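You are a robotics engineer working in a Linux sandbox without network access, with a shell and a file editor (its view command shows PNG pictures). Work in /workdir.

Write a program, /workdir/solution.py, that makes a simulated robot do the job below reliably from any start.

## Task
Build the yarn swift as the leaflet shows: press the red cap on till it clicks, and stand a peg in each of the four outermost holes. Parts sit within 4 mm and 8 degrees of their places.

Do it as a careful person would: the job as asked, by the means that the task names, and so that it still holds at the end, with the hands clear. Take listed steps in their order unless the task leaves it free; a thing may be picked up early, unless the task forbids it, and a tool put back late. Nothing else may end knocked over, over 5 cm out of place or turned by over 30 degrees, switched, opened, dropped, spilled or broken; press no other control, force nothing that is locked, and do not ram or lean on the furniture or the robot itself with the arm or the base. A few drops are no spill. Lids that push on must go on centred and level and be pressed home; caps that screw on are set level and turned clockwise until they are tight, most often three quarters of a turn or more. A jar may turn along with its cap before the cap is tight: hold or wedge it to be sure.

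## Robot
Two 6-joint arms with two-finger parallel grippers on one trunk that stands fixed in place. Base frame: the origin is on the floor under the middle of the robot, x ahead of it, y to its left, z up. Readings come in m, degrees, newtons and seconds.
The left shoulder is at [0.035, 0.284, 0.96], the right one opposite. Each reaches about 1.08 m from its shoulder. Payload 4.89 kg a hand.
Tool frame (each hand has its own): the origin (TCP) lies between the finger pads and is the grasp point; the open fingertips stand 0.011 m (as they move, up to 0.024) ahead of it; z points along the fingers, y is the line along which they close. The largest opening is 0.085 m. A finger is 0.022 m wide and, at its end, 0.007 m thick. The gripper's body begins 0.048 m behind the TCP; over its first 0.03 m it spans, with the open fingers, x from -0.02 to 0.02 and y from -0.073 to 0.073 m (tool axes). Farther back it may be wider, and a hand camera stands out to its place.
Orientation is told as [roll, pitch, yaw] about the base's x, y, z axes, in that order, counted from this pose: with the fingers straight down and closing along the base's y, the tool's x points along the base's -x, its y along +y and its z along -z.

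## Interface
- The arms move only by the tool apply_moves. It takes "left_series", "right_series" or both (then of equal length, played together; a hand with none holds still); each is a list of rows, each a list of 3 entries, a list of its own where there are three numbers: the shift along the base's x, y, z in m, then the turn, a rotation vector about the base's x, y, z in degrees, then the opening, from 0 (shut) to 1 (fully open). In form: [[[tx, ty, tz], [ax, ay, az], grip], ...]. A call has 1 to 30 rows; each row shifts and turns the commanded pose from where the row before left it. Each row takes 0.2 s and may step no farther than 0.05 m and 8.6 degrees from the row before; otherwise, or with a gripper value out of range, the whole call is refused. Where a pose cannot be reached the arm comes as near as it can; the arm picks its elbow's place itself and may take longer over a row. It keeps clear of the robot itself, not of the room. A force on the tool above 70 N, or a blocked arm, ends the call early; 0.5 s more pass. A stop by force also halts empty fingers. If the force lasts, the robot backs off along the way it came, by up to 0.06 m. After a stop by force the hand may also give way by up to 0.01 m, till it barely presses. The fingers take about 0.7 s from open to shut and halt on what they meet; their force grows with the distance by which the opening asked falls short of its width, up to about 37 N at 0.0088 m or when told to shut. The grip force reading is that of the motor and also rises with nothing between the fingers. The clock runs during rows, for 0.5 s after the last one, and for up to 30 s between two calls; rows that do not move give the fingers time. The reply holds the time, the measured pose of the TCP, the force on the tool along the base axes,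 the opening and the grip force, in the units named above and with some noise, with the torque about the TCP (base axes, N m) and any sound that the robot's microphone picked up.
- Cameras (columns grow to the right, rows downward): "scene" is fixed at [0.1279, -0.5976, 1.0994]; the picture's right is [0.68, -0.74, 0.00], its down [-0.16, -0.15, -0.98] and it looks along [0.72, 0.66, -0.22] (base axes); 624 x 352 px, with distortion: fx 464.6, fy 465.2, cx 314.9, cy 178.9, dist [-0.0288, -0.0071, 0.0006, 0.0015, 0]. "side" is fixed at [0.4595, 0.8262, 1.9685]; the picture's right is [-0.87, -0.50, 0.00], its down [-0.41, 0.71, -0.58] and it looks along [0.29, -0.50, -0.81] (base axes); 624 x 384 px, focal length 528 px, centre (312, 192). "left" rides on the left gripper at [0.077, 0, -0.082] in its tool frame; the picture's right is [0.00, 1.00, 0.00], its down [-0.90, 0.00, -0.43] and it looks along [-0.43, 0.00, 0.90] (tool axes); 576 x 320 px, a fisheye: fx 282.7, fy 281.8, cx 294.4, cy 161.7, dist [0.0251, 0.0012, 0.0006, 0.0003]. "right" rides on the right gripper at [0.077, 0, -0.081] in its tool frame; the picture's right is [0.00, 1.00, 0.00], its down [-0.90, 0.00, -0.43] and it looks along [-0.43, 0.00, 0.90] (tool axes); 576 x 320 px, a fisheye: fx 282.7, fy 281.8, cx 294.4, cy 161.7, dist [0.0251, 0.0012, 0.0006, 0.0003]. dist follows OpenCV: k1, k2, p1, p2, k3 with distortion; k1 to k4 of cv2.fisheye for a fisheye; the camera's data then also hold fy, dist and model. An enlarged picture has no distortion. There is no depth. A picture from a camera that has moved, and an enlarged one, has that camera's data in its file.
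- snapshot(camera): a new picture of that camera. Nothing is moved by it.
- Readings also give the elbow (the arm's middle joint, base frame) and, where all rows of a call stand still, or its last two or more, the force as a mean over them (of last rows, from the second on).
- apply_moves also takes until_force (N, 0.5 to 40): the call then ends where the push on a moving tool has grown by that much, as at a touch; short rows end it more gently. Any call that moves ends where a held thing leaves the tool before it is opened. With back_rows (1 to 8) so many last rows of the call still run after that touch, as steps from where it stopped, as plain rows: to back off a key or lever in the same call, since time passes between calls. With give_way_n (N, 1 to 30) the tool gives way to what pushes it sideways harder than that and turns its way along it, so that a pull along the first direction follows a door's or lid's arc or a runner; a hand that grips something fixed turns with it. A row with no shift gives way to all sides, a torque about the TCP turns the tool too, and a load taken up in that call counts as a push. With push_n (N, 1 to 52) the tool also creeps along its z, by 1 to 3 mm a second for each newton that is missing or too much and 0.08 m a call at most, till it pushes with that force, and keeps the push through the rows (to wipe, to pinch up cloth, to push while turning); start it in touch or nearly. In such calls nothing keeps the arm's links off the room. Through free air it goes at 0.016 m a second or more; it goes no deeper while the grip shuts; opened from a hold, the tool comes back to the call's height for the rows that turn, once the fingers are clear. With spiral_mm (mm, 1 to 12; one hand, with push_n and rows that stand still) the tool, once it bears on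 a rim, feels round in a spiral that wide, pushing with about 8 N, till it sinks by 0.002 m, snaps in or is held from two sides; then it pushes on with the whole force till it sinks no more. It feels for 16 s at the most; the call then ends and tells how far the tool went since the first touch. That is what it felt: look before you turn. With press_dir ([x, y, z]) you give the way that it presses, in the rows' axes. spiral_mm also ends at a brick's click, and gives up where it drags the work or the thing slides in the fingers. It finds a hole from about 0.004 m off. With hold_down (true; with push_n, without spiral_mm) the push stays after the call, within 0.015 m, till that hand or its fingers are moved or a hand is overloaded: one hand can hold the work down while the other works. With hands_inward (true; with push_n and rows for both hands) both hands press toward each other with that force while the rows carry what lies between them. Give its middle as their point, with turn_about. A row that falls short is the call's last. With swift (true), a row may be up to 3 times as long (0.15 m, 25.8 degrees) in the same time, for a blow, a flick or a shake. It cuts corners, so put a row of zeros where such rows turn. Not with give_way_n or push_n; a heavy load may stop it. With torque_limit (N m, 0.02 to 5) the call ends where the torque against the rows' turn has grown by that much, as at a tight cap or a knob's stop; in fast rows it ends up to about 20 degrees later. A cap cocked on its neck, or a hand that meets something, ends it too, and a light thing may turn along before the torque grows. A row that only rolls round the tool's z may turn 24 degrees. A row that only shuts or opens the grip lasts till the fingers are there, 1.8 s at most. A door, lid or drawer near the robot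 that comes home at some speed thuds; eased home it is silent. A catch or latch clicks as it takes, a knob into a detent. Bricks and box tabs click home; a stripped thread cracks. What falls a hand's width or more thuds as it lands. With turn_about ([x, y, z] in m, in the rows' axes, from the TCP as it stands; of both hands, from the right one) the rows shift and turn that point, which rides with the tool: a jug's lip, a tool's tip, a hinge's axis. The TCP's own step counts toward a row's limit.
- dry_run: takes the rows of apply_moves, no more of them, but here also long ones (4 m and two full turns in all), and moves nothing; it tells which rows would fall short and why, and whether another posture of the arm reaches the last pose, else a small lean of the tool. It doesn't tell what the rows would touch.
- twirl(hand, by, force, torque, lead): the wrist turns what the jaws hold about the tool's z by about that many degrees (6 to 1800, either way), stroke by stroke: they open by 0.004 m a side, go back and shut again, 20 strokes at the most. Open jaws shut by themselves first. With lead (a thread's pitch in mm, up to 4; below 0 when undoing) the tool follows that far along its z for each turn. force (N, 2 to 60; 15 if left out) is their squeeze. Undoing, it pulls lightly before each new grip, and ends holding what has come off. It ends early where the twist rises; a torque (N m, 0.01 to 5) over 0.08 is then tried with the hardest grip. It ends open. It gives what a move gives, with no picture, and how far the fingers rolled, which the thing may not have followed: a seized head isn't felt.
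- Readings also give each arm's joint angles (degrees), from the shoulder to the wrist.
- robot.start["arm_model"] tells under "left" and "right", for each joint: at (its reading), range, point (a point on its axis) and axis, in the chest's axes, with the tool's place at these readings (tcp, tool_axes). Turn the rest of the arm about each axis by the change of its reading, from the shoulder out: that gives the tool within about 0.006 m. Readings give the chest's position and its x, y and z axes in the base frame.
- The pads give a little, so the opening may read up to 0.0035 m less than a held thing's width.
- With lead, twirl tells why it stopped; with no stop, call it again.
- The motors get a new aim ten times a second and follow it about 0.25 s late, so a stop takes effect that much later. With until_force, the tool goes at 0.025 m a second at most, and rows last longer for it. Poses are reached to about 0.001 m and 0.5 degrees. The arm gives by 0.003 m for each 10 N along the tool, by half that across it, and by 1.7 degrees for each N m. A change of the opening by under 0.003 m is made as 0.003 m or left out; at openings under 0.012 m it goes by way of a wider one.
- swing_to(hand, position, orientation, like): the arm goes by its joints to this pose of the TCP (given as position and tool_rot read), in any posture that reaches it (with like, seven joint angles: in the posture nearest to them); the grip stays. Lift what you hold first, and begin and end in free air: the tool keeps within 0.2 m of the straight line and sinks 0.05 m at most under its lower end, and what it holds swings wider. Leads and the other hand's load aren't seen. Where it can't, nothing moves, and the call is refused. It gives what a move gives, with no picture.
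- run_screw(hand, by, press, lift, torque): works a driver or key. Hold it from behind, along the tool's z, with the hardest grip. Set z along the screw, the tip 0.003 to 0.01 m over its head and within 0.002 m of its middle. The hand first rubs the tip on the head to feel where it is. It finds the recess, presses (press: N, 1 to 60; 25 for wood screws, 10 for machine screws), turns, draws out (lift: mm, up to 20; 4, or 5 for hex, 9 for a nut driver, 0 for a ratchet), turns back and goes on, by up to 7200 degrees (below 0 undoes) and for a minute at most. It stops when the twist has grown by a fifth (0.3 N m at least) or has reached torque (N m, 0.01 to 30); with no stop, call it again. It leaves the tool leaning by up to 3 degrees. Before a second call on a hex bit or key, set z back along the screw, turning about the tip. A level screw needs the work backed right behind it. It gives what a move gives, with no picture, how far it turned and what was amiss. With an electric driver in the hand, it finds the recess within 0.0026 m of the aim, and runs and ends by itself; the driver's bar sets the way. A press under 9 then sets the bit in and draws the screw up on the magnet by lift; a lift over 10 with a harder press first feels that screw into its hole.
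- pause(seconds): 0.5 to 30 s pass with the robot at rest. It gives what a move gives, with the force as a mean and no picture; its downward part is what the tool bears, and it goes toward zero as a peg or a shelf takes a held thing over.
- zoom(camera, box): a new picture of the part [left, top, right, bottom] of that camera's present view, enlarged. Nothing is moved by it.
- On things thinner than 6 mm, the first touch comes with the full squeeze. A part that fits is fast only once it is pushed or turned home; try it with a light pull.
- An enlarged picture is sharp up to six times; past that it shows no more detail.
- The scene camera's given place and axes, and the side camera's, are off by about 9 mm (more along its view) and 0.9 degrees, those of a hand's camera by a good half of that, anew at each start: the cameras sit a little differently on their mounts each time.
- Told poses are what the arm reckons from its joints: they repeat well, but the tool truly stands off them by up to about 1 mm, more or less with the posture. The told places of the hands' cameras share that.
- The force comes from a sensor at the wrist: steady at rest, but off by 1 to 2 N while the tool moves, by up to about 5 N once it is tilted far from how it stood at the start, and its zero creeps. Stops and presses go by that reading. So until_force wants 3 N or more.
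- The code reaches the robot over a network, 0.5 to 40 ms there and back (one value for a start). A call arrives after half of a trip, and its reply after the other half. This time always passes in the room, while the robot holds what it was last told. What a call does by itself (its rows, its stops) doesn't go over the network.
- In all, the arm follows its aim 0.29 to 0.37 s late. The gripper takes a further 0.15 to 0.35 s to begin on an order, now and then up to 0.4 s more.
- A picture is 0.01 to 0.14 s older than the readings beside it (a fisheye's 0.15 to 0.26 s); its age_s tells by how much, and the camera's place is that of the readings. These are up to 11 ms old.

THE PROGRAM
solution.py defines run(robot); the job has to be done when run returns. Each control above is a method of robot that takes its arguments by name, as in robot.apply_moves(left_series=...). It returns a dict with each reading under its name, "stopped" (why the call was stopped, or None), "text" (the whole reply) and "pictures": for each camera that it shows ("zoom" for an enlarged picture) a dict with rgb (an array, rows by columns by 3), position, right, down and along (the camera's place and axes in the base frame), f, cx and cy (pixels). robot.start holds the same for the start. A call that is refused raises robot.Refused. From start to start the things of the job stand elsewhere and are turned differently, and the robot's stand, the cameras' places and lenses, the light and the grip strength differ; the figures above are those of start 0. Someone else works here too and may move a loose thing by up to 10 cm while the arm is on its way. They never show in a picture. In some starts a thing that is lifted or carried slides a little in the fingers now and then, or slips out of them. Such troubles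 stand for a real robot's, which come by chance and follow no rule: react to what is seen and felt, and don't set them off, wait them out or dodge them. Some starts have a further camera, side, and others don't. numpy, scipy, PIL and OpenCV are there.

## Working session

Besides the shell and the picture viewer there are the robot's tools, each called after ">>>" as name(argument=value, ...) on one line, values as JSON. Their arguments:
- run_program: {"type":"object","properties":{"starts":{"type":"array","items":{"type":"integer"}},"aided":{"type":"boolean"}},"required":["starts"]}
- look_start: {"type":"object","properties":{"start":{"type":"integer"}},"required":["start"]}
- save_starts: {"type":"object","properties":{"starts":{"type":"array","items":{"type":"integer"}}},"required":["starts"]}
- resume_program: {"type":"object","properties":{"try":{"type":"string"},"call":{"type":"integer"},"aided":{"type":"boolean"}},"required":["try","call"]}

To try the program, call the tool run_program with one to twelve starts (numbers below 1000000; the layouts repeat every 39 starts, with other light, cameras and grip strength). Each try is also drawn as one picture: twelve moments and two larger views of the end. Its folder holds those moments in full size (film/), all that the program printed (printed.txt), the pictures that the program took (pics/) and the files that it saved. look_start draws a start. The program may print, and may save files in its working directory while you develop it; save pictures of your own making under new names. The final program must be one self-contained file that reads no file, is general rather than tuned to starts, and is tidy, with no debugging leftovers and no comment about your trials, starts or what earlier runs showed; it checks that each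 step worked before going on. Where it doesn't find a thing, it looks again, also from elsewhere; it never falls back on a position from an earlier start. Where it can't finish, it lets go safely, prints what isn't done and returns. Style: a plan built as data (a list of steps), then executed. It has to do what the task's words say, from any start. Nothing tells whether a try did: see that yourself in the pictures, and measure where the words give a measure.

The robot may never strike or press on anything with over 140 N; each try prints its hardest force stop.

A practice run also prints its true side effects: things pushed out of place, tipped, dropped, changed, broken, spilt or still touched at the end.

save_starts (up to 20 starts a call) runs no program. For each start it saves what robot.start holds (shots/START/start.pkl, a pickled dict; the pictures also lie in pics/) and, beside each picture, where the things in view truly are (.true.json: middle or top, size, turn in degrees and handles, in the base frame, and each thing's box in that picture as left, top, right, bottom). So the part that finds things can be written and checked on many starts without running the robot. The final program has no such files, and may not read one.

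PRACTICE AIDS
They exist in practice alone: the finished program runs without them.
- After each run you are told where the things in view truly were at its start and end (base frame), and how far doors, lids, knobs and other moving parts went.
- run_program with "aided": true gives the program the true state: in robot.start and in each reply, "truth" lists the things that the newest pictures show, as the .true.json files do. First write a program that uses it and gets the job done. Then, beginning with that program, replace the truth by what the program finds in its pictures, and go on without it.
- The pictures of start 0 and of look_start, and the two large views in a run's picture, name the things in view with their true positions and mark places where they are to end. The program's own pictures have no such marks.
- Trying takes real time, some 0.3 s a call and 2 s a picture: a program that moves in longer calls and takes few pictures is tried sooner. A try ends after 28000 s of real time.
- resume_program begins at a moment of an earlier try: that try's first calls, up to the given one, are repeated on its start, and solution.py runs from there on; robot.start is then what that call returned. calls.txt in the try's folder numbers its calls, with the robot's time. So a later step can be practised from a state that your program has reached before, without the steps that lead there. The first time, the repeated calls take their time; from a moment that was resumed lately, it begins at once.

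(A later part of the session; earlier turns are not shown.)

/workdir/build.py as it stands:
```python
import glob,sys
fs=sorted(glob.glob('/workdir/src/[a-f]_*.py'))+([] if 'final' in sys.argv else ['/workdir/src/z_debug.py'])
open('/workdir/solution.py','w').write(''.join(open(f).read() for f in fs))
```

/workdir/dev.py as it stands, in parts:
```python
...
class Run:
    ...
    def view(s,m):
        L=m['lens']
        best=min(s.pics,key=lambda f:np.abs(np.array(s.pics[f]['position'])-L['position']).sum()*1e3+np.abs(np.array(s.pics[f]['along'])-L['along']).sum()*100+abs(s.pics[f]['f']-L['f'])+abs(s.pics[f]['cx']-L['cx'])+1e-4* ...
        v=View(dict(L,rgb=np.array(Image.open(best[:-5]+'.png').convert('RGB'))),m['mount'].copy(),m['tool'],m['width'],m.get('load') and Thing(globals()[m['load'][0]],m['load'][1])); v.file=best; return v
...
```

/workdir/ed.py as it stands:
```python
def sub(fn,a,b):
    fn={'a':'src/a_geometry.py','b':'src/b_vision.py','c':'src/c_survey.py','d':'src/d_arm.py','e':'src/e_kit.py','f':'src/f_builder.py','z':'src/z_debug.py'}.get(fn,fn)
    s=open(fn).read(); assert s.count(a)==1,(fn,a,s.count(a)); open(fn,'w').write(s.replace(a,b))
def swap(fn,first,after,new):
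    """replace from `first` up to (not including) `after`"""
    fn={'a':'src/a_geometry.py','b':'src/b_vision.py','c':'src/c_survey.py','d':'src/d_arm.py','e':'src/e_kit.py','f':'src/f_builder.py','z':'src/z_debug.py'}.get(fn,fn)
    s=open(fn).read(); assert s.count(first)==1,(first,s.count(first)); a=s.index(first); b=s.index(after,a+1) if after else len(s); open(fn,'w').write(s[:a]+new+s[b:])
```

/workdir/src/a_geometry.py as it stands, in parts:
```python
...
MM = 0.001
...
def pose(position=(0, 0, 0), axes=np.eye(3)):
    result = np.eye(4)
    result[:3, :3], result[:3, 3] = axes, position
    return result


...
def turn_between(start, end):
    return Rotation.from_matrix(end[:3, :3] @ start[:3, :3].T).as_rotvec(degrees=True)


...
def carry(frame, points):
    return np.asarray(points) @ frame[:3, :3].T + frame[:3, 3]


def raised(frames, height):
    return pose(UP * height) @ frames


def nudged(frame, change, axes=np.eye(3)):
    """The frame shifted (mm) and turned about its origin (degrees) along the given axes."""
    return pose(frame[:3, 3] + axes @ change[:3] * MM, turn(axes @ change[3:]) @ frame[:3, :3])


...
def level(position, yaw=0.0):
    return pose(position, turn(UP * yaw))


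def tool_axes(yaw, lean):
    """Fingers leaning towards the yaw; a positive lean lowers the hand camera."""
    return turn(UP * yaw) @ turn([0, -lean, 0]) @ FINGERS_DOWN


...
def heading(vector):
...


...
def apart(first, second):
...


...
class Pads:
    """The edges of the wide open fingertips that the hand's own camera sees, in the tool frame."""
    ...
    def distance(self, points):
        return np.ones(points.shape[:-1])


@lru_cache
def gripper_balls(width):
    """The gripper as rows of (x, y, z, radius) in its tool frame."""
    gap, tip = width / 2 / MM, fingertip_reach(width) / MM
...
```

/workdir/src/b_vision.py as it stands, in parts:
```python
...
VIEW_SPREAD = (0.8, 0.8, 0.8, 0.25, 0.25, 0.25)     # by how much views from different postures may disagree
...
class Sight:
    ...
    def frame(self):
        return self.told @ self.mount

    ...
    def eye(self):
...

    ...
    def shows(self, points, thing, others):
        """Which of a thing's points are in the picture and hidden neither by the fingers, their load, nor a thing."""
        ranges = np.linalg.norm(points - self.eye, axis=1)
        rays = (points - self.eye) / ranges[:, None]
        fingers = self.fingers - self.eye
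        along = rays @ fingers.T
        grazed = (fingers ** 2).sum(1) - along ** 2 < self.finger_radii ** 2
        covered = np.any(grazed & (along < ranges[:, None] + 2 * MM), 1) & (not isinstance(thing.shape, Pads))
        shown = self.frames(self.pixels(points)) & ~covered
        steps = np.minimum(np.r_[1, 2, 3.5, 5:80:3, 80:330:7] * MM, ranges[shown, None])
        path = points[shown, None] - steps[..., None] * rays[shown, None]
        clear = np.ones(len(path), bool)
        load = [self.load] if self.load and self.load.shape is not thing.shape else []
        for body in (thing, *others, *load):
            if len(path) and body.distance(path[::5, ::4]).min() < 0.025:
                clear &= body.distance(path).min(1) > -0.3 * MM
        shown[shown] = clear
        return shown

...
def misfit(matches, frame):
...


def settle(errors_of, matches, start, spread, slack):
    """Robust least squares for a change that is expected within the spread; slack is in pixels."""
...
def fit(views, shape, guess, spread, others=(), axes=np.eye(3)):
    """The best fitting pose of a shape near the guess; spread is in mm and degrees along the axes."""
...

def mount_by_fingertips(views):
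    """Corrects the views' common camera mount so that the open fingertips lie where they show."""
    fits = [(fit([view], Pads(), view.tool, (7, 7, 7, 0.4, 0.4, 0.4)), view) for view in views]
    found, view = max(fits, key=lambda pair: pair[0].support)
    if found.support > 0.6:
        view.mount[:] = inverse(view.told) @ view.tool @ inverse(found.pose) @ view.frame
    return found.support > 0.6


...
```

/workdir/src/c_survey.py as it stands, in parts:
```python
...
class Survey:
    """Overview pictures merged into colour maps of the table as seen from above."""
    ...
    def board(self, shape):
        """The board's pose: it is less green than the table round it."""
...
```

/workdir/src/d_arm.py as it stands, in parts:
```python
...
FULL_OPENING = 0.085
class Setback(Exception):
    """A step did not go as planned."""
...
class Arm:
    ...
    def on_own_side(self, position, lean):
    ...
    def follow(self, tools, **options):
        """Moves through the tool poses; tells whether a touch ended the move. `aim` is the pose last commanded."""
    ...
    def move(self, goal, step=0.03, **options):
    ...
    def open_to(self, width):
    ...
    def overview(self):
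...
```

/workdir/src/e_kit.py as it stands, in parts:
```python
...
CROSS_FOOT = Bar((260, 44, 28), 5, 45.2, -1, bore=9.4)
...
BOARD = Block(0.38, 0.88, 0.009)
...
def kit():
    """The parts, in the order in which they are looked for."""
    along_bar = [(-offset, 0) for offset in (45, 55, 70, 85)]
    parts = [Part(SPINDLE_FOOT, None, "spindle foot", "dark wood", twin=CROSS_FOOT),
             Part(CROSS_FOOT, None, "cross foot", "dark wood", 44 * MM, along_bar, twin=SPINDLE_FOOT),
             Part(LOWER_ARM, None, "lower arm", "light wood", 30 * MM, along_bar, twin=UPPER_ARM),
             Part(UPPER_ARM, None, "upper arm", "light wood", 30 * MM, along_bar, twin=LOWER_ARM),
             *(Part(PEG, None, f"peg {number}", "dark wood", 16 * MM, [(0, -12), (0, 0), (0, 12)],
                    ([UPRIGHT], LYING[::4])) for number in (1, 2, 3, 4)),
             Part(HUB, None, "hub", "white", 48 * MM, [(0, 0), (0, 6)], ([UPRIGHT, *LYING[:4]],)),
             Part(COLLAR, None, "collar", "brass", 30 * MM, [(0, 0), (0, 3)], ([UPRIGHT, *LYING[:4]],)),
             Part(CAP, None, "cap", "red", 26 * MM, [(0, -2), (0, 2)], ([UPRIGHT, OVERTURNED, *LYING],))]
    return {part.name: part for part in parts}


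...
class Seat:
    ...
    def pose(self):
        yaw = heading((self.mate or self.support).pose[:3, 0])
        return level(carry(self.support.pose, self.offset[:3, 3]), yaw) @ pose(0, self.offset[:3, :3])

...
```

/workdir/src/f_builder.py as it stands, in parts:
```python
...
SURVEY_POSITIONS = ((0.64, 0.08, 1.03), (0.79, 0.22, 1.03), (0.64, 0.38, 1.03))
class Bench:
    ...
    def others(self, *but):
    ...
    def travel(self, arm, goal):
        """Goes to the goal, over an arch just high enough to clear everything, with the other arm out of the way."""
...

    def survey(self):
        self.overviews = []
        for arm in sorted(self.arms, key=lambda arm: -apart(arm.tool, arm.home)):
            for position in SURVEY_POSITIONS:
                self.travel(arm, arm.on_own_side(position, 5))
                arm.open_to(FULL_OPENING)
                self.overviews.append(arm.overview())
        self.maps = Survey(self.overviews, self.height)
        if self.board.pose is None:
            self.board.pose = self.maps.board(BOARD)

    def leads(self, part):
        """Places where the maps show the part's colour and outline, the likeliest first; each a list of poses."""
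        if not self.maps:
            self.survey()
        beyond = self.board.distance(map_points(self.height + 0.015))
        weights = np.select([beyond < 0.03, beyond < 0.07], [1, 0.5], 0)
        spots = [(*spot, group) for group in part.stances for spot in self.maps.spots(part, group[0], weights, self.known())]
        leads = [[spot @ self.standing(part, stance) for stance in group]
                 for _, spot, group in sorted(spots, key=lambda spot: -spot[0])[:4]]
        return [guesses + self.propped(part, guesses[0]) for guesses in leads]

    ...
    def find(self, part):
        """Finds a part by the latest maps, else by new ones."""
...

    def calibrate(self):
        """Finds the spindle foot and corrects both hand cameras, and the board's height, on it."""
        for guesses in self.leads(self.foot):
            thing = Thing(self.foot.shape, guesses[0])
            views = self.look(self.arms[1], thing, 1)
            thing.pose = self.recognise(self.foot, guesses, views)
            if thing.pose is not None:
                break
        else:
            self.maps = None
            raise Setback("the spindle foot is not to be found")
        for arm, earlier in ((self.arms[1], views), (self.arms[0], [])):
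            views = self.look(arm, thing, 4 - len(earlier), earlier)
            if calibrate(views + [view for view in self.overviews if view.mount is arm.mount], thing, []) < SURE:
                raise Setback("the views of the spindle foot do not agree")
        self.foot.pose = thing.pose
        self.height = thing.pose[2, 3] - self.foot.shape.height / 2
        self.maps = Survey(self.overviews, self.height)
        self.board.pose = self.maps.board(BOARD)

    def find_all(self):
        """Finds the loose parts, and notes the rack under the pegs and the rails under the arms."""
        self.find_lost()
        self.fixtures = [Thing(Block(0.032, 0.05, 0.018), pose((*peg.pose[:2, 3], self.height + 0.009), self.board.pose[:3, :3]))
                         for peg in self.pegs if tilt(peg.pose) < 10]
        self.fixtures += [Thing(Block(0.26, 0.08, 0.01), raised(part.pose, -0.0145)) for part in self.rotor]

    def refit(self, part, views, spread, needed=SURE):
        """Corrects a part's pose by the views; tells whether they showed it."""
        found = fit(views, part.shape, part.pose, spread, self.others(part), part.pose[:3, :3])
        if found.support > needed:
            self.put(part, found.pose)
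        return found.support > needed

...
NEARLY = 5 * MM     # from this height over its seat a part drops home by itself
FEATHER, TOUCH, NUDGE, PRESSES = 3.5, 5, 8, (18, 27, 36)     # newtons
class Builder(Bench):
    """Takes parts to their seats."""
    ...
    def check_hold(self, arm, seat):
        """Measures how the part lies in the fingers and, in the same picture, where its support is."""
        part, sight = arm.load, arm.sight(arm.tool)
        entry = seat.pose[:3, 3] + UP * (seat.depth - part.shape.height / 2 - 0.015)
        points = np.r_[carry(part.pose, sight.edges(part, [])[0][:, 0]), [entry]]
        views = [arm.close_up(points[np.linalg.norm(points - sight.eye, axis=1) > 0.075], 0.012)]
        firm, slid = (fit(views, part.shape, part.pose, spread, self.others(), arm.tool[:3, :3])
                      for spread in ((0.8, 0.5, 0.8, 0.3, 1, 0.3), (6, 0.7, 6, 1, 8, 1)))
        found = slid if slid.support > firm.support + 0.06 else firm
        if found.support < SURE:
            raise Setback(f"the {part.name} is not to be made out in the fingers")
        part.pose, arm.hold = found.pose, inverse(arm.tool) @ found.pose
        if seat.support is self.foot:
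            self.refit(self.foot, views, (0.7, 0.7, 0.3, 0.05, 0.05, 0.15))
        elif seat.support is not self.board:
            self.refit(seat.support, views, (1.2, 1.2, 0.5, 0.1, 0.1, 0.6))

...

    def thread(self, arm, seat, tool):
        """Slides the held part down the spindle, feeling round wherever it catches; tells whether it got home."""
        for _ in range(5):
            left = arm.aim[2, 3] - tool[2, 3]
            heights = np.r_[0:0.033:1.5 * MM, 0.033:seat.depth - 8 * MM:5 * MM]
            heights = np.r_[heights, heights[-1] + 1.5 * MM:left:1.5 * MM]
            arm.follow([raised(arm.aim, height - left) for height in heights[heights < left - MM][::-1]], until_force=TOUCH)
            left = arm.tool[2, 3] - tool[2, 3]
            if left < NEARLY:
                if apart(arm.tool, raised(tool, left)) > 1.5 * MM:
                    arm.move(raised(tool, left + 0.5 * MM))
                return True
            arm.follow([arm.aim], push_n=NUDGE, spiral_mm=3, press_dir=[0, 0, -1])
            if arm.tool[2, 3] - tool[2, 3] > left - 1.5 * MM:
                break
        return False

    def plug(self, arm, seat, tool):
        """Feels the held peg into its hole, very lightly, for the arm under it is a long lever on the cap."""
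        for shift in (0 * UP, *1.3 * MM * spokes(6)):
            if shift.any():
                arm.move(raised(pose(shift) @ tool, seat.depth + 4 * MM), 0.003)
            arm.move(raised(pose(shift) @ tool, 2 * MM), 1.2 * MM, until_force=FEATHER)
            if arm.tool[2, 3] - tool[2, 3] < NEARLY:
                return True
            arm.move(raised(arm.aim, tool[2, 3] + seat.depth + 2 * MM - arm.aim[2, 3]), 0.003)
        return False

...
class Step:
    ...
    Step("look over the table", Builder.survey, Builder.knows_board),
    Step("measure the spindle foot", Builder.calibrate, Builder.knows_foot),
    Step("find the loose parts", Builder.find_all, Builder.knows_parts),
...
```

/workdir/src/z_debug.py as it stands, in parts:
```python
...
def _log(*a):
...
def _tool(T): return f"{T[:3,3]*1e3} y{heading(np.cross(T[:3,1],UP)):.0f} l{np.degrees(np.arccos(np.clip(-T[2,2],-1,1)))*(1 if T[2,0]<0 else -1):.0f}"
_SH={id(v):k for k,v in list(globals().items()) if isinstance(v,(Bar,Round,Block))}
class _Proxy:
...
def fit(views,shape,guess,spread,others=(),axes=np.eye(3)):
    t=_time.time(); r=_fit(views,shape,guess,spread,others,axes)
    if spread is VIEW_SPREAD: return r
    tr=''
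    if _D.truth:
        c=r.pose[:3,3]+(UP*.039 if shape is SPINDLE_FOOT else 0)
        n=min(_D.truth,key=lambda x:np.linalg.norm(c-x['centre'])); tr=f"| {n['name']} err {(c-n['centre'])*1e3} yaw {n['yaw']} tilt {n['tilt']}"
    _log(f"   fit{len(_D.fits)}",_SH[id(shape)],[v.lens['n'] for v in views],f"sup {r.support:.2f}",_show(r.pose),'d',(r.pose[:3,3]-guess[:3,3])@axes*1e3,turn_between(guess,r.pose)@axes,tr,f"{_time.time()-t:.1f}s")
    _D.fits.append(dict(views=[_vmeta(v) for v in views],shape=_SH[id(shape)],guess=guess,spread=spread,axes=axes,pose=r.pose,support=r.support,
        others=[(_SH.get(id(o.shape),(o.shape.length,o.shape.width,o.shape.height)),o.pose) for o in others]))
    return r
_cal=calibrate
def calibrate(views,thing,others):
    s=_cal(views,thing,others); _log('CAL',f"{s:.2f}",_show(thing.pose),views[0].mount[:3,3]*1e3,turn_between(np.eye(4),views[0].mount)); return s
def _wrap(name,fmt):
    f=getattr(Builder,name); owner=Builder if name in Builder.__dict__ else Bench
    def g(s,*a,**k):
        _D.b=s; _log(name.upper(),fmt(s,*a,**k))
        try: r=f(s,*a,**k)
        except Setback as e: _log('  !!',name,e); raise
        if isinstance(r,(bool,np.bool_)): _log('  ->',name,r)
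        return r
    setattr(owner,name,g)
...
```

```bash
cd /workdir && python3 - <<'E'
from ed import *
swap('b','def mount_by_fingertips(',None,'''def calibrate(views):
    """Corrects the views' common camera mount so that the open fingertips lie where they show, if they do."""
    mount = views[0].mount
    fits = [fit([view], PADS, view.tool, (7, 7, 7, 0.4, 0.4, 0.4)) for view in views]
    matches = [match for found in fits if found.support > 0.7 for match in found.matches]
    if not matches:
        return False

    def errors_of(change):
        mount[:] = nudged(np.eye(4), change)
        return np.concatenate([misfit([match], match[0].tool) for match in matches])

    change = np.zeros(6)
    for slack in (30, 3, 0.3):
        change = settle(errors_of, matches, change, np.array([8, 8, 8, 1, 1, 1]), slack)
    mount[:] = nudged(np.eye(4), change)
    return True
''')
sub('b','''(not isinstance(thing.shape, Pads))''','''(thing.shape is not PADS)''')
sub('a','''        return np.ones(points.shape[:-1])

''','''        return np.ones(points.shape[:-1])


PADS = Pads()

''')
sub('a','''def tool_axes(''','''def levelled(frame):
    return level(frame[:3, 3], heading(frame[:3, 0]))


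def tool_axes(''')
sub('e','''"spindle foot", "dark wood", twin=CROSS_FOOT)''','''"spindle foot", "dark wood", 44 * MM, twin=CROSS_FOOT)''')
sub('e','''        return level(carry(self.support.pose, self.offset[:3, 3]), yaw) @ pose(0, self.offset[:3, :3])''',
'''        return level(carry(levelled(self.support.pose), self.offset[:3, 3]), yaw) @ pose(0, self.offset[:3, :3])''')
swap('f','    def survey(self):','    def leads(','''    def survey(self):
        """Maps the table from above with both hand cameras; the first pictures also serve to correct them."""
        self.overviews = []
        for arm in sorted(self.arms, key=lambda arm: -apart(arm.tool, arm.home)):
            views = []
            for position in SURVEY_POSITIONS:
                self.travel(arm, arm.on_own_side(position, 5))
                arm.open_to(FULL_OPENING)
                views.append(arm.overview())
            if self.board.pose is None and not calibrate(views):
                raise Setback(f"the {arm.side} camera does not make out its fingertips")
            self.overviews += views
        self.maps = Survey(self.overviews, self.height)
        if self.board.pose is None:
            self.board.pose = self.maps.board(BOARD)

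''')
swap('f','    def calibrate(self):','    def find_all(','''    def find_foot(self):
        """Finds the spindle foot, and corrects the board's height and place by it."""
        self.find(self.foot)
        self.height = self.foot.pose[2, 3] - self.foot.shape.height / 2
        self.maps = Survey(self.overviews, self.height)
        self.board.pose = self.maps.board(BOARD)

''')
sub('f','''Step("measure the spindle foot", Builder.calibrate,''','''Step("find the spindle foot", Builder.find_foot,''')
sub('f','''        found = fit(views, part.shape, part.pose, spread, self.others(part), part.pose[:3, :3])
        if found.support > needed:''','''        guess = levelled(part.pose) if part is self.foot or part.seat else part.pose
        found = fit(views, part.shape, guess, spread, self.others(part), guess[:3, :3])
        if found.support > needed:''')
sub('f','''            self.refit(self.foot, views, (0.7, 0.7, 0.3, 0.05, 0.05, 0.15))''','''            self.refit(self.foot, views, (1.5, 1.5, 0.5, 0.05, 0.05, 0.15))''')
swap('f','    def thread(self','    def plug(','''    def slide(self, arm, seat, tool, force):
        """Lowers the held part, slowly wherever it enters something, until it is home or caught; returns the height left."""
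        left = arm.aim[2, 3] - tool[2, 3]
        heights = np.r_[0:0.033:1.5 * MM, 0.033:seat.depth - 8 * MM:5 * MM]
        heights = np.r_[heights, heights[-1] + 1.5 * MM:left:1.5 * MM]
        arm.follow([raised(arm.aim, height - left) for height in heights[heights < left - MM][::-1]], until_force=force)
        return arm.tool[2, 3] - tool[2, 3]

    def thread(self, arm, seat, tool):
        """Slides the held part down the spindle, feeling round where a nudge does not free it; tells whether it got home."""
        for _ in range(4):
            caught = self.slide(arm, seat, tool, TOUCH)
            if caught > NEARLY and self.slide(arm, seat, tool, NUDGE) > max(caught - 3 * MM, NEARLY):
                arm.follow([arm.aim], push_n=NUDGE, spiral_mm=2, press_dir=[0, 0, -1])
            left = arm.tool[2, 3] - tool[2, 3]
            if left < NEARLY:
                if apart(arm.tool, easy := raised(tool, max(left, 0))) > 1.5 * MM:
                    arm.move(easy)
                return True
            if left > caught - 1.5 * MM:
                break
        return False

''')
swap('z','_cal=calibrate','def _wrap','''_cal=calibrate
def calibrate(views):
    s=_cal(views); _log('CAL',s,views[0].mount[:3,3]*1e3,turn_between(np.eye(4),views[0].mount)); return s
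''')
sub('z','''isinstance(v,(Bar,Round,Block))''','''isinstance(v,(Bar,Round,Block,Pads))''')
sub('z','''    if spread is VIEW_SPREAD: return r''','''    if spread is VIEW_SPREAD or shape is PADS: return r''')
E
python3 build.py && python3 t_plan.py 3 | tail -15
```

```text
3 [0.89 0.04]
   cross foot l cost 4.6 pick y10 l15 place y45 l15 at [0.89 0.04] tcp [48.75 -0.   13.99]  0.2s
   hub        r cost 2.8 pick y60 l20 place y30 l20 at [0.89 0.04] tcp [-2.36 -4.09 12.98]  0.2s
   lower arm  l cost 4.6 pick y0 l-0 place y-45 l-0 at [0.89 0.04] tcp [-45.    0.   18.2]  0.2s
   upper arm  l cost 4.8 pick y0 l15 place y45 l15 at [0.89 0.04] tcp [-50.75   0.    21.44]  0.2s
   collar     r cost 5.2 pick y0 l15 place y45 l15 at [0.89 0.04] tcp [-5.75  0.   21.44]  0.2s
   cap        r cost 4.4 pick y-15 l15 place y30 l15 at [0.89 0.04] tcp [-5.13  1.37 17.82]  0.2s
   press left y-15 l10
   peg 1      l cost 2.3 pick y-30 l35 place y-15 l35 at [0.99 0.15] tcp [-4.48  2.59  7.39]  2.7s
   peg 4      r cost 2.3 pick y15 l35 place y15 l35 at [ 0.99 -0.06] tcp [-5.   -1.34  7.39]  1.7s
   peg 3      r cost 1.9 pick y15 l30 place y30 l30 at [0.78 0.15] tcp [-4.35 -1.17  7.81]  1.9s
   peg 2      r cost 1.9 pick y0 l30 place y15 l30 at [ 0.78 -0.06] tcp [-4.51  0.    7.81]  0.2s
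   align 3.98010808307985 ('left', 'y-45 l-0', array([-0.04,  0.  ,  0.02]))
```

>>> run_program(starts=[39,40,41,42,43,44,45,46,48,51,55,56], aided=true)

```text
start 39: the program ran to its end; ended at 688 s after 311 calls; force stops 0; side effects: none; picture: runs/016_start39/film.png
truly, at the start (base frame, m): cross foot middle [0.875, 0.335, 0.763], turned 0.0 degrees; swift hub middle [0.932, -0.288, 0.764], turned 162.0 degrees; brass collar middle [0.711, -0.158, 0.757], turned -136.0 degrees; swift arm middle [0.9, 0.413, 0.768], turned 0.0 degrees; swift arm middle [0.9, 0.477, 0.768], turned 0.0 degrees; yarn peg middle [0.875, -0.13, 0.803], turned -90.0 degrees; yarn peg middle [0.875, -0.18, 0.803], turned -90.0 degrees; yarn peg middle [0.875, -0.23, 0.803], turned -90.0 degrees; yarn peg middle [0.875, -0.28, 0.803], turned -90.0 degrees; spindle cap middle [0.909, -0.067, 0.76], turned 50.0 degrees
truly, at the end (base frame, m): cross foot middle [0.885, 0.095, 0.763], turned 45.0 degrees; swift hub middle [0.885, 0.095, 0.792], turned -165.0 degrees; brass collar middle [0.885, 0.095, 0.833], turned -151.0 degrees; swift arm middle [0.884, 0.095, 0.816], turned -45.0 degrees; swift arm middle [0.884, 0.095, 0.816], turned 45.0 degrees; yarn peg middle [0.991, 0.2, 0.861], turned -56.0 degrees; yarn peg middle [0.778, -0.01, 0.861], turned -74.0 degrees; yarn peg middle [0.779, 0.202, 0.861], turned -73.0 degrees; yarn peg middle [0.99, -0.012, 0.861], turned -74.0 degrees; spindle cap middle [0.885, 0.095, 0.853], turned 36.0 degrees
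slide the hub on: the hub left the fingers
The yarn swift is built.

start 40: the program ran to its end; ended at 632 s after 276 calls; force stops 0; side effects: none; picture: runs/016_start40/film.png
truly, at the start (base frame, m): cross foot middle [0.772, 0.224, 0.763], turned 166.0 degrees; swift hub middle [0.635, -0.164, 0.761], turned -131.0 degrees; brass collar middle [0.765, -0.166, 0.757], turned -74.0 degrees; swift arm middle [0.85, 0.363, 0.768], turned 0.0 degrees; swift arm middle [0.85, 0.427, 0.768], turned 0.0 degrees; yarn peg middle [0.825, -0.18, 0.803], turned -90.0 degrees; yarn peg middle [0.825, -0.23, 0.803], turned -90.0 degrees; yarn peg middle [0.825, -0.28, 0.803], turned -90.0 degrees; yarn peg middle [0.825, -0.33, 0.803], turned -90.0 degrees; spindle cap middle [0.874, -0.342, 0.76], turned -138.0 degrees; spindle foot middle [0.835, 0.045, 0.802], turned -45.0 degrees; yarn swift project board middle [0.84, 0.045, 0.753], turned -90.0 degrees
truly, at the end (base frame, m): cross foot middle [0.835, 0.045, 0.763], turned -135.0 degrees; swift hub middle [0.835, 0.044, 0.792], turned -118.0 degrees; brass collar middle [0.835, 0.045, 0.833], turned -89.0 degrees; swift arm middle [0.835, 0.044, 0.816], turned -45.0 degrees; swift arm middle [0.835, 0.044, 0.816], turned 45.0 degrees; yarn peg middle [0.941, 0.15, 0.861], turned -73.0 degrees; yarn peg middle [0.729, -0.063, 0.861], turned -75.0 degrees; yarn peg middle [0.73, 0.15, 0.861], turned -73.0 degrees; yarn peg middle [0.941, -0.062, 0.861], turned -96.0 degrees; spindle cap middle [0.835, 0.045, 0.853], turned -109.0 degrees
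The yarn swift is built.

start 41: the program ran to its end; ended at 638 s after 281 calls; force stops 0; side effects: none; picture: runs/016_start41/film.png
truly, at the start (base frame, m): cross foot middle [0.83, 0.298, 0.763], turned 27.0 degrees; swift hub middle [0.66, -0.005, 0.764], turned 170.0 degrees; brass collar middle [0.917, -0.103, 0.757], turned -5.0 degrees; swift arm middle [0.85, 0.413, 0.768], turned 0.0 degrees; swift arm middle [0.85, 0.477, 0.768], turned 0.0 degrees; yarn peg middle [0.825, -0.13, 0.803], turned -90.0 degrees; yarn peg middle [0.825, -0.18, 0.803], turned -90.0 degrees; yarn peg middle [0.825, -0.23, 0.803], turned -90.0 degrees; yarn peg middle [0.825, -0.28, 0.803], turned -90.0 degrees; spindle cap middle [0.784, -0.405, 0.753], turned 137.0 degrees; spindle foot middle [0.835, 0.095, 0.802], turned -45.0 degrees; yarn swift project board middle [0.84, 0.095, 0.753], turned -90.0 degrees
truly, at the end (base frame, m): cross foot middle [0.835, 0.095, 0.763], turned 45.0 degrees; swift hub middle [0.835, 0.095, 0.792], turned -175.0 degrees; brass collar middle [0.834, 0.095, 0.833], turned 55.0 degrees; swift arm middle [0.834, 0.096, 0.816], turned -45.0 degrees; swift arm middle [0.834, 0.096, 0.816], turned 45.0 degrees; yarn peg middle [0.94, 0.202, 0.861], turned -56.0 degrees; yarn peg middle [0.941, -0.01, 0.861], turned -73.0 degrees; yarn peg middle [0.728, -0.01, 0.861], turned -75.0 degrees; yarn peg middle [0.727, 0.201, 0.861], turned -72.0 degrees; spindle cap middle [0.834, 0.095, 0.853], turned 11.0 degrees
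The yarn swift is built.

start 42: the program ran to its end; ended at 626 s after 275 calls; force stops 0; side effects: none; picture: runs/016_start42/film.png
truly, at the start (base frame, m): cross foot middle [0.905, 0.28, 0.763], turned -170.0 degrees; swift hub middle [0.874, -0.392, 0.764], turned -169.0 degrees; brass collar middle [0.938, -0.196, 0.757], turned 176.0 degrees; swift arm middle [0.9, 0.363, 0.768], turned 0.0 degrees; swift arm middle [0.9, 0.427, 0.768], turned 0.0 degrees; yarn peg middle [0.875, -0.18, 0.803], turned -90.0 degrees; yarn peg middle [0.875, -0.23, 0.803], turned -90.0 degrees; yarn peg middle [0.875, -0.28, 0.803], turned -90.0 degrees; yarn peg middle [0.875, -0.33, 0.803], turned -90.0 degrees; spindle cap middle [0.739, -0.376, 0.76], turned -108.0 degrees
truly, at the end (base frame, m): cross foot middle [0.885, 0.045, 0.763], turned -135.0 degrees; swift hub middle [0.885, 0.045, 0.792], turned 161.0 degrees; brass collar middle [0.884, 0.046, 0.833], turned -138.0 degrees; swift arm middle [0.884, 0.046, 0.816], turned -45.0 degrees; swift arm middle [0.885, 0.046, 0.816], turned 45.0 degrees; yarn peg middle [0.99, 0.152, 0.861], turned -74.0 degrees; yarn peg middle [0.991, -0.06, 0.861], turned -62.0 degrees; yarn peg middle [0.778, 0.151, 0.861], turned -48.0 degrees; yarn peg middle [0.78, -0.062, 0.861], turned -75.0 degrees; spindle cap middle [0.885, 0.045, 0.853], turned -73.0 degrees
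The yarn swift is built.

start 43: the program ran to its end; ended at 698 s after 311 calls; force stops 0; side effects: none; picture: runs/016_start43/film.png
truly, at the start (base frame, m): cross foot middle [0.875, 0.285, 0.763], turned 0.0 degrees; swift hub middle [0.824, -0.288, 0.764], turned -7.0 degrees; brass collar middle [0.717, 0.026, 0.757], turned -111.0 degrees; swift arm middle [0.9, 0.363, 0.768], turned 0.0 degrees; swift arm middle [0.9, 0.427, 0.768], turned 0.0 degrees; yarn peg middle [0.875, -0.18, 0.803], turned -90.0 degrees; yarn peg middle [0.875, -0.23, 0.803], turned -90.0 degrees; yarn peg middle [0.875, -0.28, 0.803], turned -90.0 degrees; yarn peg middle [0.875, -0.33, 0.803], turned -90.0 degrees; spindle cap middle [0.997, -0.095, 0.76], turned -156.0 degrees; spindle foot middle [0.885, 0.045, 0.802], turned -45.0 degrees; yarn swift project board middle [0.89, 0.045, 0.753], turned -90.0 degrees
truly, at the end (base frame, m): cross foot middle [0.885, 0.046, 0.763], turned 45.0 degrees; swift hub middle [0.885, 0.046, 0.792], turned 17.0 degrees; brass collar middle [0.884, 0.046, 0.833], turned -110.0 degrees; swift arm middle [0.884, 0.046, 0.816], turned -44.0 degrees; swift arm middle [0.884, 0.046, 0.816], turned 45.0 degrees; yarn peg middle [0.99, 0.152, 0.861], turned -73.0 degrees; yarn peg middle [0.779, -0.061, 0.861], turned -88.0 degrees; yarn peg middle [0.776, 0.15, 0.861], turned -71.0 degrees; yarn peg middle [0.993, -0.058, 0.861], turned -87.0 degrees; spindle cap middle [0.884, 0.046, 0.853], turned 159.0 degrees
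lay the first arm on, notch up: the lower arm left the fingers
set the cap on: the cap lies badly in the fingers
The yarn swift is built.

start 44: the program ran to its end; ended at 617 s after 280 calls; force stops 0; side effects: none; picture: runs/016_start44/film.png
truly, at the start (base frame, m): cross foot middle [0.778, 0.228, 0.763], turned 0.0 degrees; swift hub middle [0.661, -0.098, 0.764], turned -148.0 degrees; brass collar middle [0.906, -0.323, 0.757], turned 123.0 degrees; swift arm middle [0.85, 0.363, 0.768], turned 0.0 degrees; swift arm middle [0.85, 0.427, 0.768], turned 0.0 degrees; yarn peg middle [0.825, -0.18, 0.803], turned -90.0 degrees; yarn peg middle [0.825, -0.23, 0.803], turned -90.0 degrees; yarn peg middle [0.825, -0.28, 0.803], turned -90.0 degrees; yarn peg middle [0.825, -0.33, 0.803], turned -90.0 degrees; spindle cap middle [0.773, -0.257, 0.76], turned 38.0 degrees; spindle foot middle [0.835, 0.045, 0.802], turned -45.0 degrees
truly, at the end (base frame, m): cross foot middle [0.835, 0.045, 0.763], turned 45.0 degrees; swift hub middle [0.835, 0.046, 0.792], turned -132.0 degrees; brass collar middle [0.835, 0.045, 0.833], turned 138.0 degrees; swift arm middle [0.835, 0.046, 0.816], turned -45.0 degrees; swift arm middle [0.835, 0.046, 0.816], turned 44.0 degrees; yarn peg middle [0.943, 0.15, 0.861], turned -74.0 degrees; yarn peg middle [0.728, -0.059, 0.861], turned -65.0 degrees; yarn peg middle [0.73, 0.152, 0.861], turned -72.0 degrees; yarn peg middle [0.941, -0.061, 0.861], turned -87.0 degrees; spindle cap middle [0.835, 0.045, 0.853], turned 68.0 degrees
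The yarn swift is built.

start 45: the program ran to its end; ended at 368 s after 179 calls; force stops 0; side effects: none; picture: runs/016_start45/film.png
truly, at the start (base frame, m): cross foot middle [0.737, 0.23, 0.762], turned -17.0 degrees; swift hub middle [0.898, -0.135, 0.764], turned 59.0 degrees; brass collar middle [0.764, -0.34, 0.757], turned 123.0 degrees; swift arm middle [0.85, 0.363, 0.768], turned 0.0 degrees; swift arm middle [0.85, 0.427, 0.768], turned 0.0 degrees; yarn peg middle [0.825, -0.18, 0.803], turned -90.0 degrees; yarn peg middle [0.825, -0.23, 0.803], turned -90.0 degrees; yarn peg middle [0.825, -0.28, 0.803], turned -90.0 degrees; yarn peg middle [0.825, -0.33, 0.803], turned -90.0 degrees; spindle cap middle [0.652, -0.299, 0.76], turned 93.0 degrees
truly, at the end (base frame, m): cross foot middle [0.835, 0.045, 0.763], turned 45.0 degrees; swift hub middle [0.835, 0.045, 0.792], turned 88.0 degrees; brass collar middle [0.835, 0.045, 0.833], turned 168.0 degrees; swift arm middle [0.835, 0.046, 0.816], turned -45.0 degrees; swift arm middle [0.835, 0.046, 0.816], turned 45.0 degrees; yarn peg middle [0.825, -0.18, 0.803], turned -90.0 degrees; yarn peg middle [0.825, -0.23, 0.803], turned -90.0 degrees; yarn peg middle [0.825, -0.28, 0.803], turned -90.0 degrees; yarn peg middle [0.825, -0.33, 0.803], turned -90.0 degrees; spindle cap middle [0.652, -0.299, 0.76], turned 93.0 degrees
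set the cap on: there is no way to grip the cap
set the cap on: there is no way to grip the cap
set the cap on: there is no way to grip the cap
set the cap on: there is no way to grip the cap
set the cap on: there is no way to grip the cap
set the cap on: there is no way to grip the cap
set the cap on: there is no way to grip the cap
set the cap on: there is no way to grip the cap
Not done: set the cap on; press the cap till it clicks; stand peg 1; stand peg 2; stand peg 3; stand peg 4; look over the finished swift; take the hands away

start 46: the program ran to its end; ended at 681 s after 314 calls; force stops 0; side effects: none; picture: runs/016_start46/film.png
truly, at the start (base frame, m): cross foot middle [0.718, 0.276, 0.762], turned -169.0 degrees; swift hub middle [0.656, -0.227, 0.764], turned -47.0 degrees; brass collar middle [0.674, -0.392, 0.757], turned 0.0 degrees; swift arm middle [0.85, 0.363, 0.768], turned 0.0 degrees; swift arm middle [0.85, 0.427, 0.768], turned 0.0 degrees; yarn peg middle [0.825, -0.18, 0.803], turned -90.0 degrees; yarn peg middle [0.825, -0.23, 0.803], turned -90.0 degrees; yarn peg middle [0.825, -0.28, 0.803], turned -90.0 degrees; yarn peg middle [0.825, -0.33, 0.803], turned -90.0 degrees; spindle cap middle [0.908, -0.136, 0.76], turned -143.0 degrees
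truly, at the end (base frame, m): cross foot middle [0.835, 0.045, 0.763], turned -135.0 degrees; swift hub middle [0.835, 0.045, 0.792], turned -17.0 degrees; brass collar middle [0.836, 0.045, 0.833], turned 60.0 degrees; swift arm middle [0.835, 0.044, 0.816], turned -45.0 degrees; swift arm middle [0.835, 0.045, 0.816], turned 46.0 degrees; yarn peg middle [0.939, 0.152, 0.861], turned -71.0 degrees; yarn peg middle [0.731, -0.063, 0.861], turned -74.0 degrees; yarn peg middle [0.729, 0.15, 0.861], turned -73.0 degrees; yarn peg middle [0.942, -0.062, 0.861], turned -87.0 degrees; spindle cap middle [0.835, 0.045, 0.853], turned -112.0 degrees
lay the first arm on, notch up: the lower arm left the fingers
The yarn swift is built.

start 48: the program ran to its end; ended at 618 s after 277 calls; force stops 0; side effects: none; picture: runs/016_start48/film.png
truly, at the start (base frame, m): cross foot middle [0.796, 0.211, 0.763], turned -169.0 degrees; swift hub middle [0.685, -0.309, 0.764], turned -112.0 degrees; brass collar middle [0.639, -0.185, 0.753], turned 48.0 degrees; swift arm middle [0.85, 0.363, 0.768], turned 0.0 degrees; swift arm middle [0.85, 0.427, 0.768], turned 0.0 degrees; yarn peg middle [0.825, -0.18, 0.803], turned -90.0 degrees; yarn peg middle [0.825, -0.23, 0.803], turned -90.0 degrees; yarn peg middle [0.825, -0.28, 0.803], turned -90.0 degrees; yarn peg middle [0.825, -0.33, 0.803], turned -90.0 degrees; spindle cap middle [0.899, -0.188, 0.76], turned -22.0 degrees
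truly, at the end (base frame, m): cross foot middle [0.836, 0.046, 0.763], turned -135.0 degrees; swift hub middle [0.836, 0.046, 0.792], turned -80.0 degrees; brass collar middle [0.836, 0.046, 0.833], turned 16.0 degrees; swift arm middle [0.836, 0.046, 0.816], turned -46.0 degrees; swift arm middle [0.836, 0.046, 0.816], turned 45.0 degrees; yarn peg middle [0.942, 0.151, 0.861], turned -73.0 degrees; yarn peg middle [0.729, -0.059, 0.861], turned -76.0 degrees; yarn peg middle [0.731, 0.153, 0.861], turned -73.0 degrees; yarn peg middle [0.941, -0.061, 0.861], turned -88.0 degrees; spindle cap middle [0.836, 0.045, 0.853], turned 26.0 degrees
The yarn swift is built.

start 51: the program ran to its end; ended at 667 s after 312 calls; force stops 0; side effects: none; picture: runs/016_start51/film.png
truly, at the start (base frame, m): cross foot middle [0.825, 0.185, 0.763], turned 0.0 degrees; swift hub middle [0.887, -0.425, 0.764], turned -51.0 degrees; brass collar middle [0.912, -0.318, 0.757], turned -81.0 degrees; swift arm middle [0.85, 0.263, 0.768], turned 0.0 degrees; swift arm middle [0.85, 0.327, 0.768], turned 0.0 degrees; yarn peg middle [0.825, -0.28, 0.803], turned -90.0 degrees; yarn peg middle [0.825, -0.33, 0.803], turned -90.0 degrees; yarn peg middle [0.825, -0.38, 0.803], turned -90.0 degrees; yarn peg middle [0.825, -0.43, 0.803], turned -90.0 degrees; spindle cap middle [0.75, -0.206, 0.76], turned 34.0 degrees; spindle foot middle [0.835, -0.055, 0.802], turned -45.0 degrees; yarn swift project board middle [0.84, -0.055, 0.753], turned -90.0 degrees
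truly, at the end (base frame, m): cross foot middle [0.835, -0.055, 0.763], turned 45.0 degrees; swift hub middle [0.835, -0.056, 0.792], turned -7.0 degrees; brass collar middle [0.835, -0.055, 0.833], turned -61.0 degrees; swift arm middle [0.835, -0.055, 0.816], turned -45.0 degrees; swift arm middle [0.835, -0.056, 0.816], turned 45.0 degrees; yarn peg middle [0.941, 0.05, 0.861], turned -48.0 degrees; yarn peg middle [0.94, -0.162, 0.861], turned -63.0 degrees; yarn peg middle [0.729, 0.052, 0.861], turned -47.0 degrees; yarn peg middle [0.729, -0.161, 0.861], turned -61.0 degrees; spindle cap middle [0.835, -0.055, 0.853], turned 81.0 degrees
set the cap on: the cap is not where it was
The yarn swift is built.

start 55: the program ran to its end; ended at 666 s after 307 calls; force stops 0; side effects: none; picture: runs/016_start55/film.png
truly, at the start (base frame, m): cross foot middle [0.929, 0.245, 0.763], turned 178.0 degrees; swift hub middle [0.747, -0.101, 0.764], turned -49.0 degrees; brass collar middle [0.724, -0.026, 0.757], turned -51.0 degrees; swift arm middle [0.9, 0.413, 0.768], turned 0.0 degrees; swift arm middle [0.9, 0.477, 0.768], turned 0.0 degrees; yarn peg middle [0.875, -0.13, 0.803], turned -90.0 degrees; yarn peg middle [0.875, -0.18, 0.803], turned -90.0 degrees; yarn peg middle [0.875, -0.23, 0.803], turned -90.0 degrees; yarn peg middle [0.875, -0.28, 0.803], turned -90.0 degrees; spindle cap middle [0.937, -0.086, 0.76], turned -31.0 degrees
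truly, at the end (base frame, m): cross foot middle [0.885, 0.095, 0.763], turned -135.0 degrees; swift hub middle [0.885, 0.095, 0.792], turned -33.0 degrees; brass collar middle [0.886, 0.095, 0.833], turned -66.0 degrees; swift arm middle [0.885, 0.095, 0.816], turned -45.0 degrees; swift arm middle [0.885, 0.095, 0.816], turned 45.0 degrees; yarn peg middle [0.991, 0.201, 0.861], turned -57.0 degrees; yarn peg middle [0.779, -0.011, 0.861], turned -73.0 degrees; yarn peg middle [0.779, 0.202, 0.861], turned -72.0 degrees; yarn peg middle [0.99, -0.011, 0.861], turned -74.0 degrees; spindle cap middle [0.885, 0.095, 0.853], turned -16.0 degrees
lay the first arm on, notch up: the lower arm left the fingers
The yarn swift is built.

start 56: the program ran to its end; ended at 622 s after 276 calls; force stops 0; side effects: none; picture: runs/016_start56/film.png
truly, at the start (base frame, m): cross foot middle [0.66, -0.003, 0.763], turned -100.0 degrees; swift hub middle [0.662, -0.295, 0.764], turned -112.0 degrees; brass collar middle [0.927, -0.232, 0.757], turned 33.0 degrees; swift arm middle [0.85, 0.363, 0.768], turned 0.0 degrees; swift arm middle [0.85, 0.427, 0.768], turned 0.0 degrees; yarn peg middle [0.825, -0.18, 0.803], turned -90.0 degrees; yarn peg middle [0.825, -0.23, 0.803], turned -90.0 degrees; yarn peg middle [0.825, -0.28, 0.803], turned -90.0 degrees; yarn peg middle [0.825, -0.33, 0.803], turned -90.0 degrees; spindle cap middle [0.778, -0.347, 0.76], turned 69.0 degrees; spindle foot middle [0.835, 0.045, 0.802], turned -45.0 degrees; yarn swift project board middle [0.84, 0.045, 0.753], turned -90.0 degrees
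truly, at the end (base frame, m): cross foot middle [0.834, 0.046, 0.763], turned 45.0 degrees; swift hub middle [0.833, 0.045, 0.792], turned -97.0 degrees; brass collar middle [0.834, 0.045, 0.833], turned 30.0 degrees; swift arm middle [0.833, 0.045, 0.816], turned -45.0 degrees; swift arm middle [0.833, 0.045, 0.816], turned 45.0 degrees; yarn peg middle [0.94, 0.151, 0.861], turned -73.0 degrees; yarn peg middle [0.726, -0.06, 0.861], turned -75.0 degrees; yarn peg middle [0.728, 0.152, 0.861], turned -73.0 degrees; yarn peg middle [0.939, -0.061, 0.861], turned -88.0 degrees; spindle cap middle [0.834, 0.045, 0.853], turned 102.0 degrees
The yarn swift is built.
```

```bash
cd /workdir && python3 t_stat.py 016 2>&1 | cut -c1-220; grep -n -E "CAP|cap" runs/016_start45/debug.txt | head -20 | cut -c1-240
```

```text
016_start39 cal z [] l [-0.2  0.6  0.5] r [-0.1  0.5 -0.3] ['thud', 'S:upper arm', 'P:peg 4'] 1129
016_start40 cal z [] l [ 0.6 -0.2 -1.6] r [ 0.2  0.1 -0.6] [] 1049
016_start41 cal z [] l [-0.  -0.6  1. ] r [-0.4 -0.3 -0.4] ['S:upper arm', 'P:peg 3'] 1035
016_start42 cal z [] l [ 0.2  0.4 -0.7] r [-0.  -0.7 -0.2] ['P:peg 3'] 1011
016_start43 cal z [] l [ 0.1  1.  -0.3] r [ 0.3 -0.2 -0.2] ['thud'] 1150
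016_start44 cal z [] l [-0.1  0.7 -0.8] r [-0.4 -0.5  0.2] ['S:cross foot', 'P:peg 2'] 1021
016_start45 cal z [] l [-0.5  0.4 -1.2] r [ 0.2 -0.1 -0.8] [] 611.
016_start46 cal z [] l [ 1.2  1.1 -0.6] r [-0.9  0.1 -0.3] ['S:cross foot', 'thud', 'S:lower arm', 'S:upper arm'] 1125
016_start48 cal z [] l [1.7 0.7 1.2] r [ 0.5 -0.1  0.4] [] 1027
016_start51 cal z [] l [ 0.  -0.4 -0. ] r [ 0.1 -0.1 -0.7] [] 1100
016_start55 cal z [] l [-0.   0.4  0.4] r [-0.4  1.8 -0.3] [] 1083
016_start56 cal z [] l [-0.1  0.3 -0.3] r [-0.7 -0.1 -0.3] ['S:cross foot', 'P:peg 2'] 1027
42:[ 107.4 #56] FIND cap
43:[ 107.4 #56] FOLLOW_UP cap [ 651.   -298.    759.11] yaw 0.0 tilt 0.0
44:[ 116.9 #60]    fit19 CAP [58, 60] sup 0.63 [ 652.29 -299.8   759.23] yaw -0.0 tilt 2.2 d [ 1.29 -1.8   0.12] [-1.35  1.74  0.  ] | spindle cap err [ 0.29 -0.8  -0.77] yaw 93.0 tilt 0 2.3s
45:[ 116.9 #60]    fit20 CAP [58, 60] sup 0.82 [ 652.4  -299.69  755.07] yaw -0.0 tilt 179.7 d [1.4  1.69 4.04] [ 0.27  0.04 -0.  ] | spindle cap err [ 0.4  -0.69 -4.93] yaw 93.0 tilt 0 2.2s
46:[ 116.9 #60]    fit21 CAP [58, 60] sup 0.25 [ 653.64 -297.03  758.02] yaw -178.0 tilt 97.5 d [2.58 0.97 2.64] [-3.96  7.47 -0.  ] | spindle cap err [ 1.64  1.97 -1.98] yaw 93.0 tilt 0 2.9s
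47:[ 116.9 #60]    fit22 CAP [58, 60] sup 0.19 [ 656.31 -298.67  756.68] yaw -134.8 tilt 91.4 d [ 3.92 -4.23  3.28] [-0.49  1.42  0.  ] | spindle cap err [ 4.31  0.33 -3.32] yaw 93.0 tilt 0 1.4s
48:[ 116.9 #60]    fit23 CAP [58, 60] sup 0.30 [ 652.51 -296.52  754.14] yaw -90.8 tilt 98.9 d [ 6.46 -1.51  1.48] [ 1.63  8.93 -0.  ] | spindle cap err [ 0.51  2.48 -5.86] yaw 93.0 tilt 0 2.4s
49:[ 116.9 #60]    fit24 CAP [58, 60] sup 0.25 [ 653.49 -301.61  750.58] yaw 134.3 tilt 80.9 d [10.02  0.79 -4.31] [ 1.31 -9.15  0.  ] | spindle cap err [ 1.49 -2.61 -9.42] yaw 93.0 tilt 0 1.6s
50:[ 116.9 #60]    fit25 CAP [58, 60] sup 0.38 [ 651.34 -297.44  759.35] yaw 179.0 tilt 85.0 d [ 1.25 -0.56 -0.34] [ 1.9  -4.98 -0.  ] | spindle cap err [-0.66  1.56 -0.65] yaw 93.0 tilt 0 2.8s
51:[ 116.9 #60]    fit26 CAP [58, 60] sup 0.27 [ 653.24 -302.56  759.08] yaw 45.6 tilt 90.8 d [1.53 4.81 1.64] [-1.27  0.84  0.  ] | spindle cap err [ 1.24 -3.56 -0.92] yaw 93.0 tilt 0 2.4s
52:[ 116.9 #60]    fit27 CAP [58, 60] sup 0.31 [ 652.66 -302.64  759.4 ] yaw -90.3 tilt 81.4 d [1.2  1.66 4.64] [ 0.69 -8.63  0.  ] | spindle cap err [ 0.66 -3.64 -0.6 ] yaw 93.0 tilt 0 2.9s
53:[ 116.9 #60]    fit28 CAP [58, 60] sup 0.28 [ 654.61 -301.84  755.55] yaw 132.1 tilt 97.3 d [ 5.06 -0.16  5.27] [5.72 7.35 0.  ] | spindle cap err [ 2.61 -2.84 -4.45] yaw 93.0 tilt 0 2.4s
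177:[ 345.6 #166] CONFIRM cap
178:[ 345.6 #167]    fit67 CAP [167] sup 0.72 [ 651.95 -299.22  755.66] yaw 0.0 tilt 179.7 d [-0.45 -0.47 -0.59] [ 0.02 -0.18 -0.  ] | spindle cap err [-0.05 -0.22 -4.34] yaw 93.0 tilt 0 0.3s
179:[ 353.5 #171]    fit68 CAP [169, 171] sup 0.75 [ 653.41 -299.62  755.66] yaw -0.0 tilt 179.8 d [ 1.01 -0.07 -0.59] [-0.3   0.13 -0.  ] | spindle cap err [ 1.41 -0.62 -4.34] yaw 93.0 tilt 0 1.1s
191:[ 357.3 #176] CONFIRM cap
192:[ 357.3 #177]    fit73 CAP [177] sup 0.75 [ 653.34 -299.42  756.54] yaw -0.0 tilt 179.9 d [-0.06 -0.2  -0.88] [ 0.12 -0.17 -0.  ] | spindle cap err [ 1.34 -0.42 -3.46] yaw 93.0 tilt 0 0.4s
205:[ 368.0 #179] END cap False [ 653.34 -299.42  756.54] yaw -0.0 tilt 179.9
```

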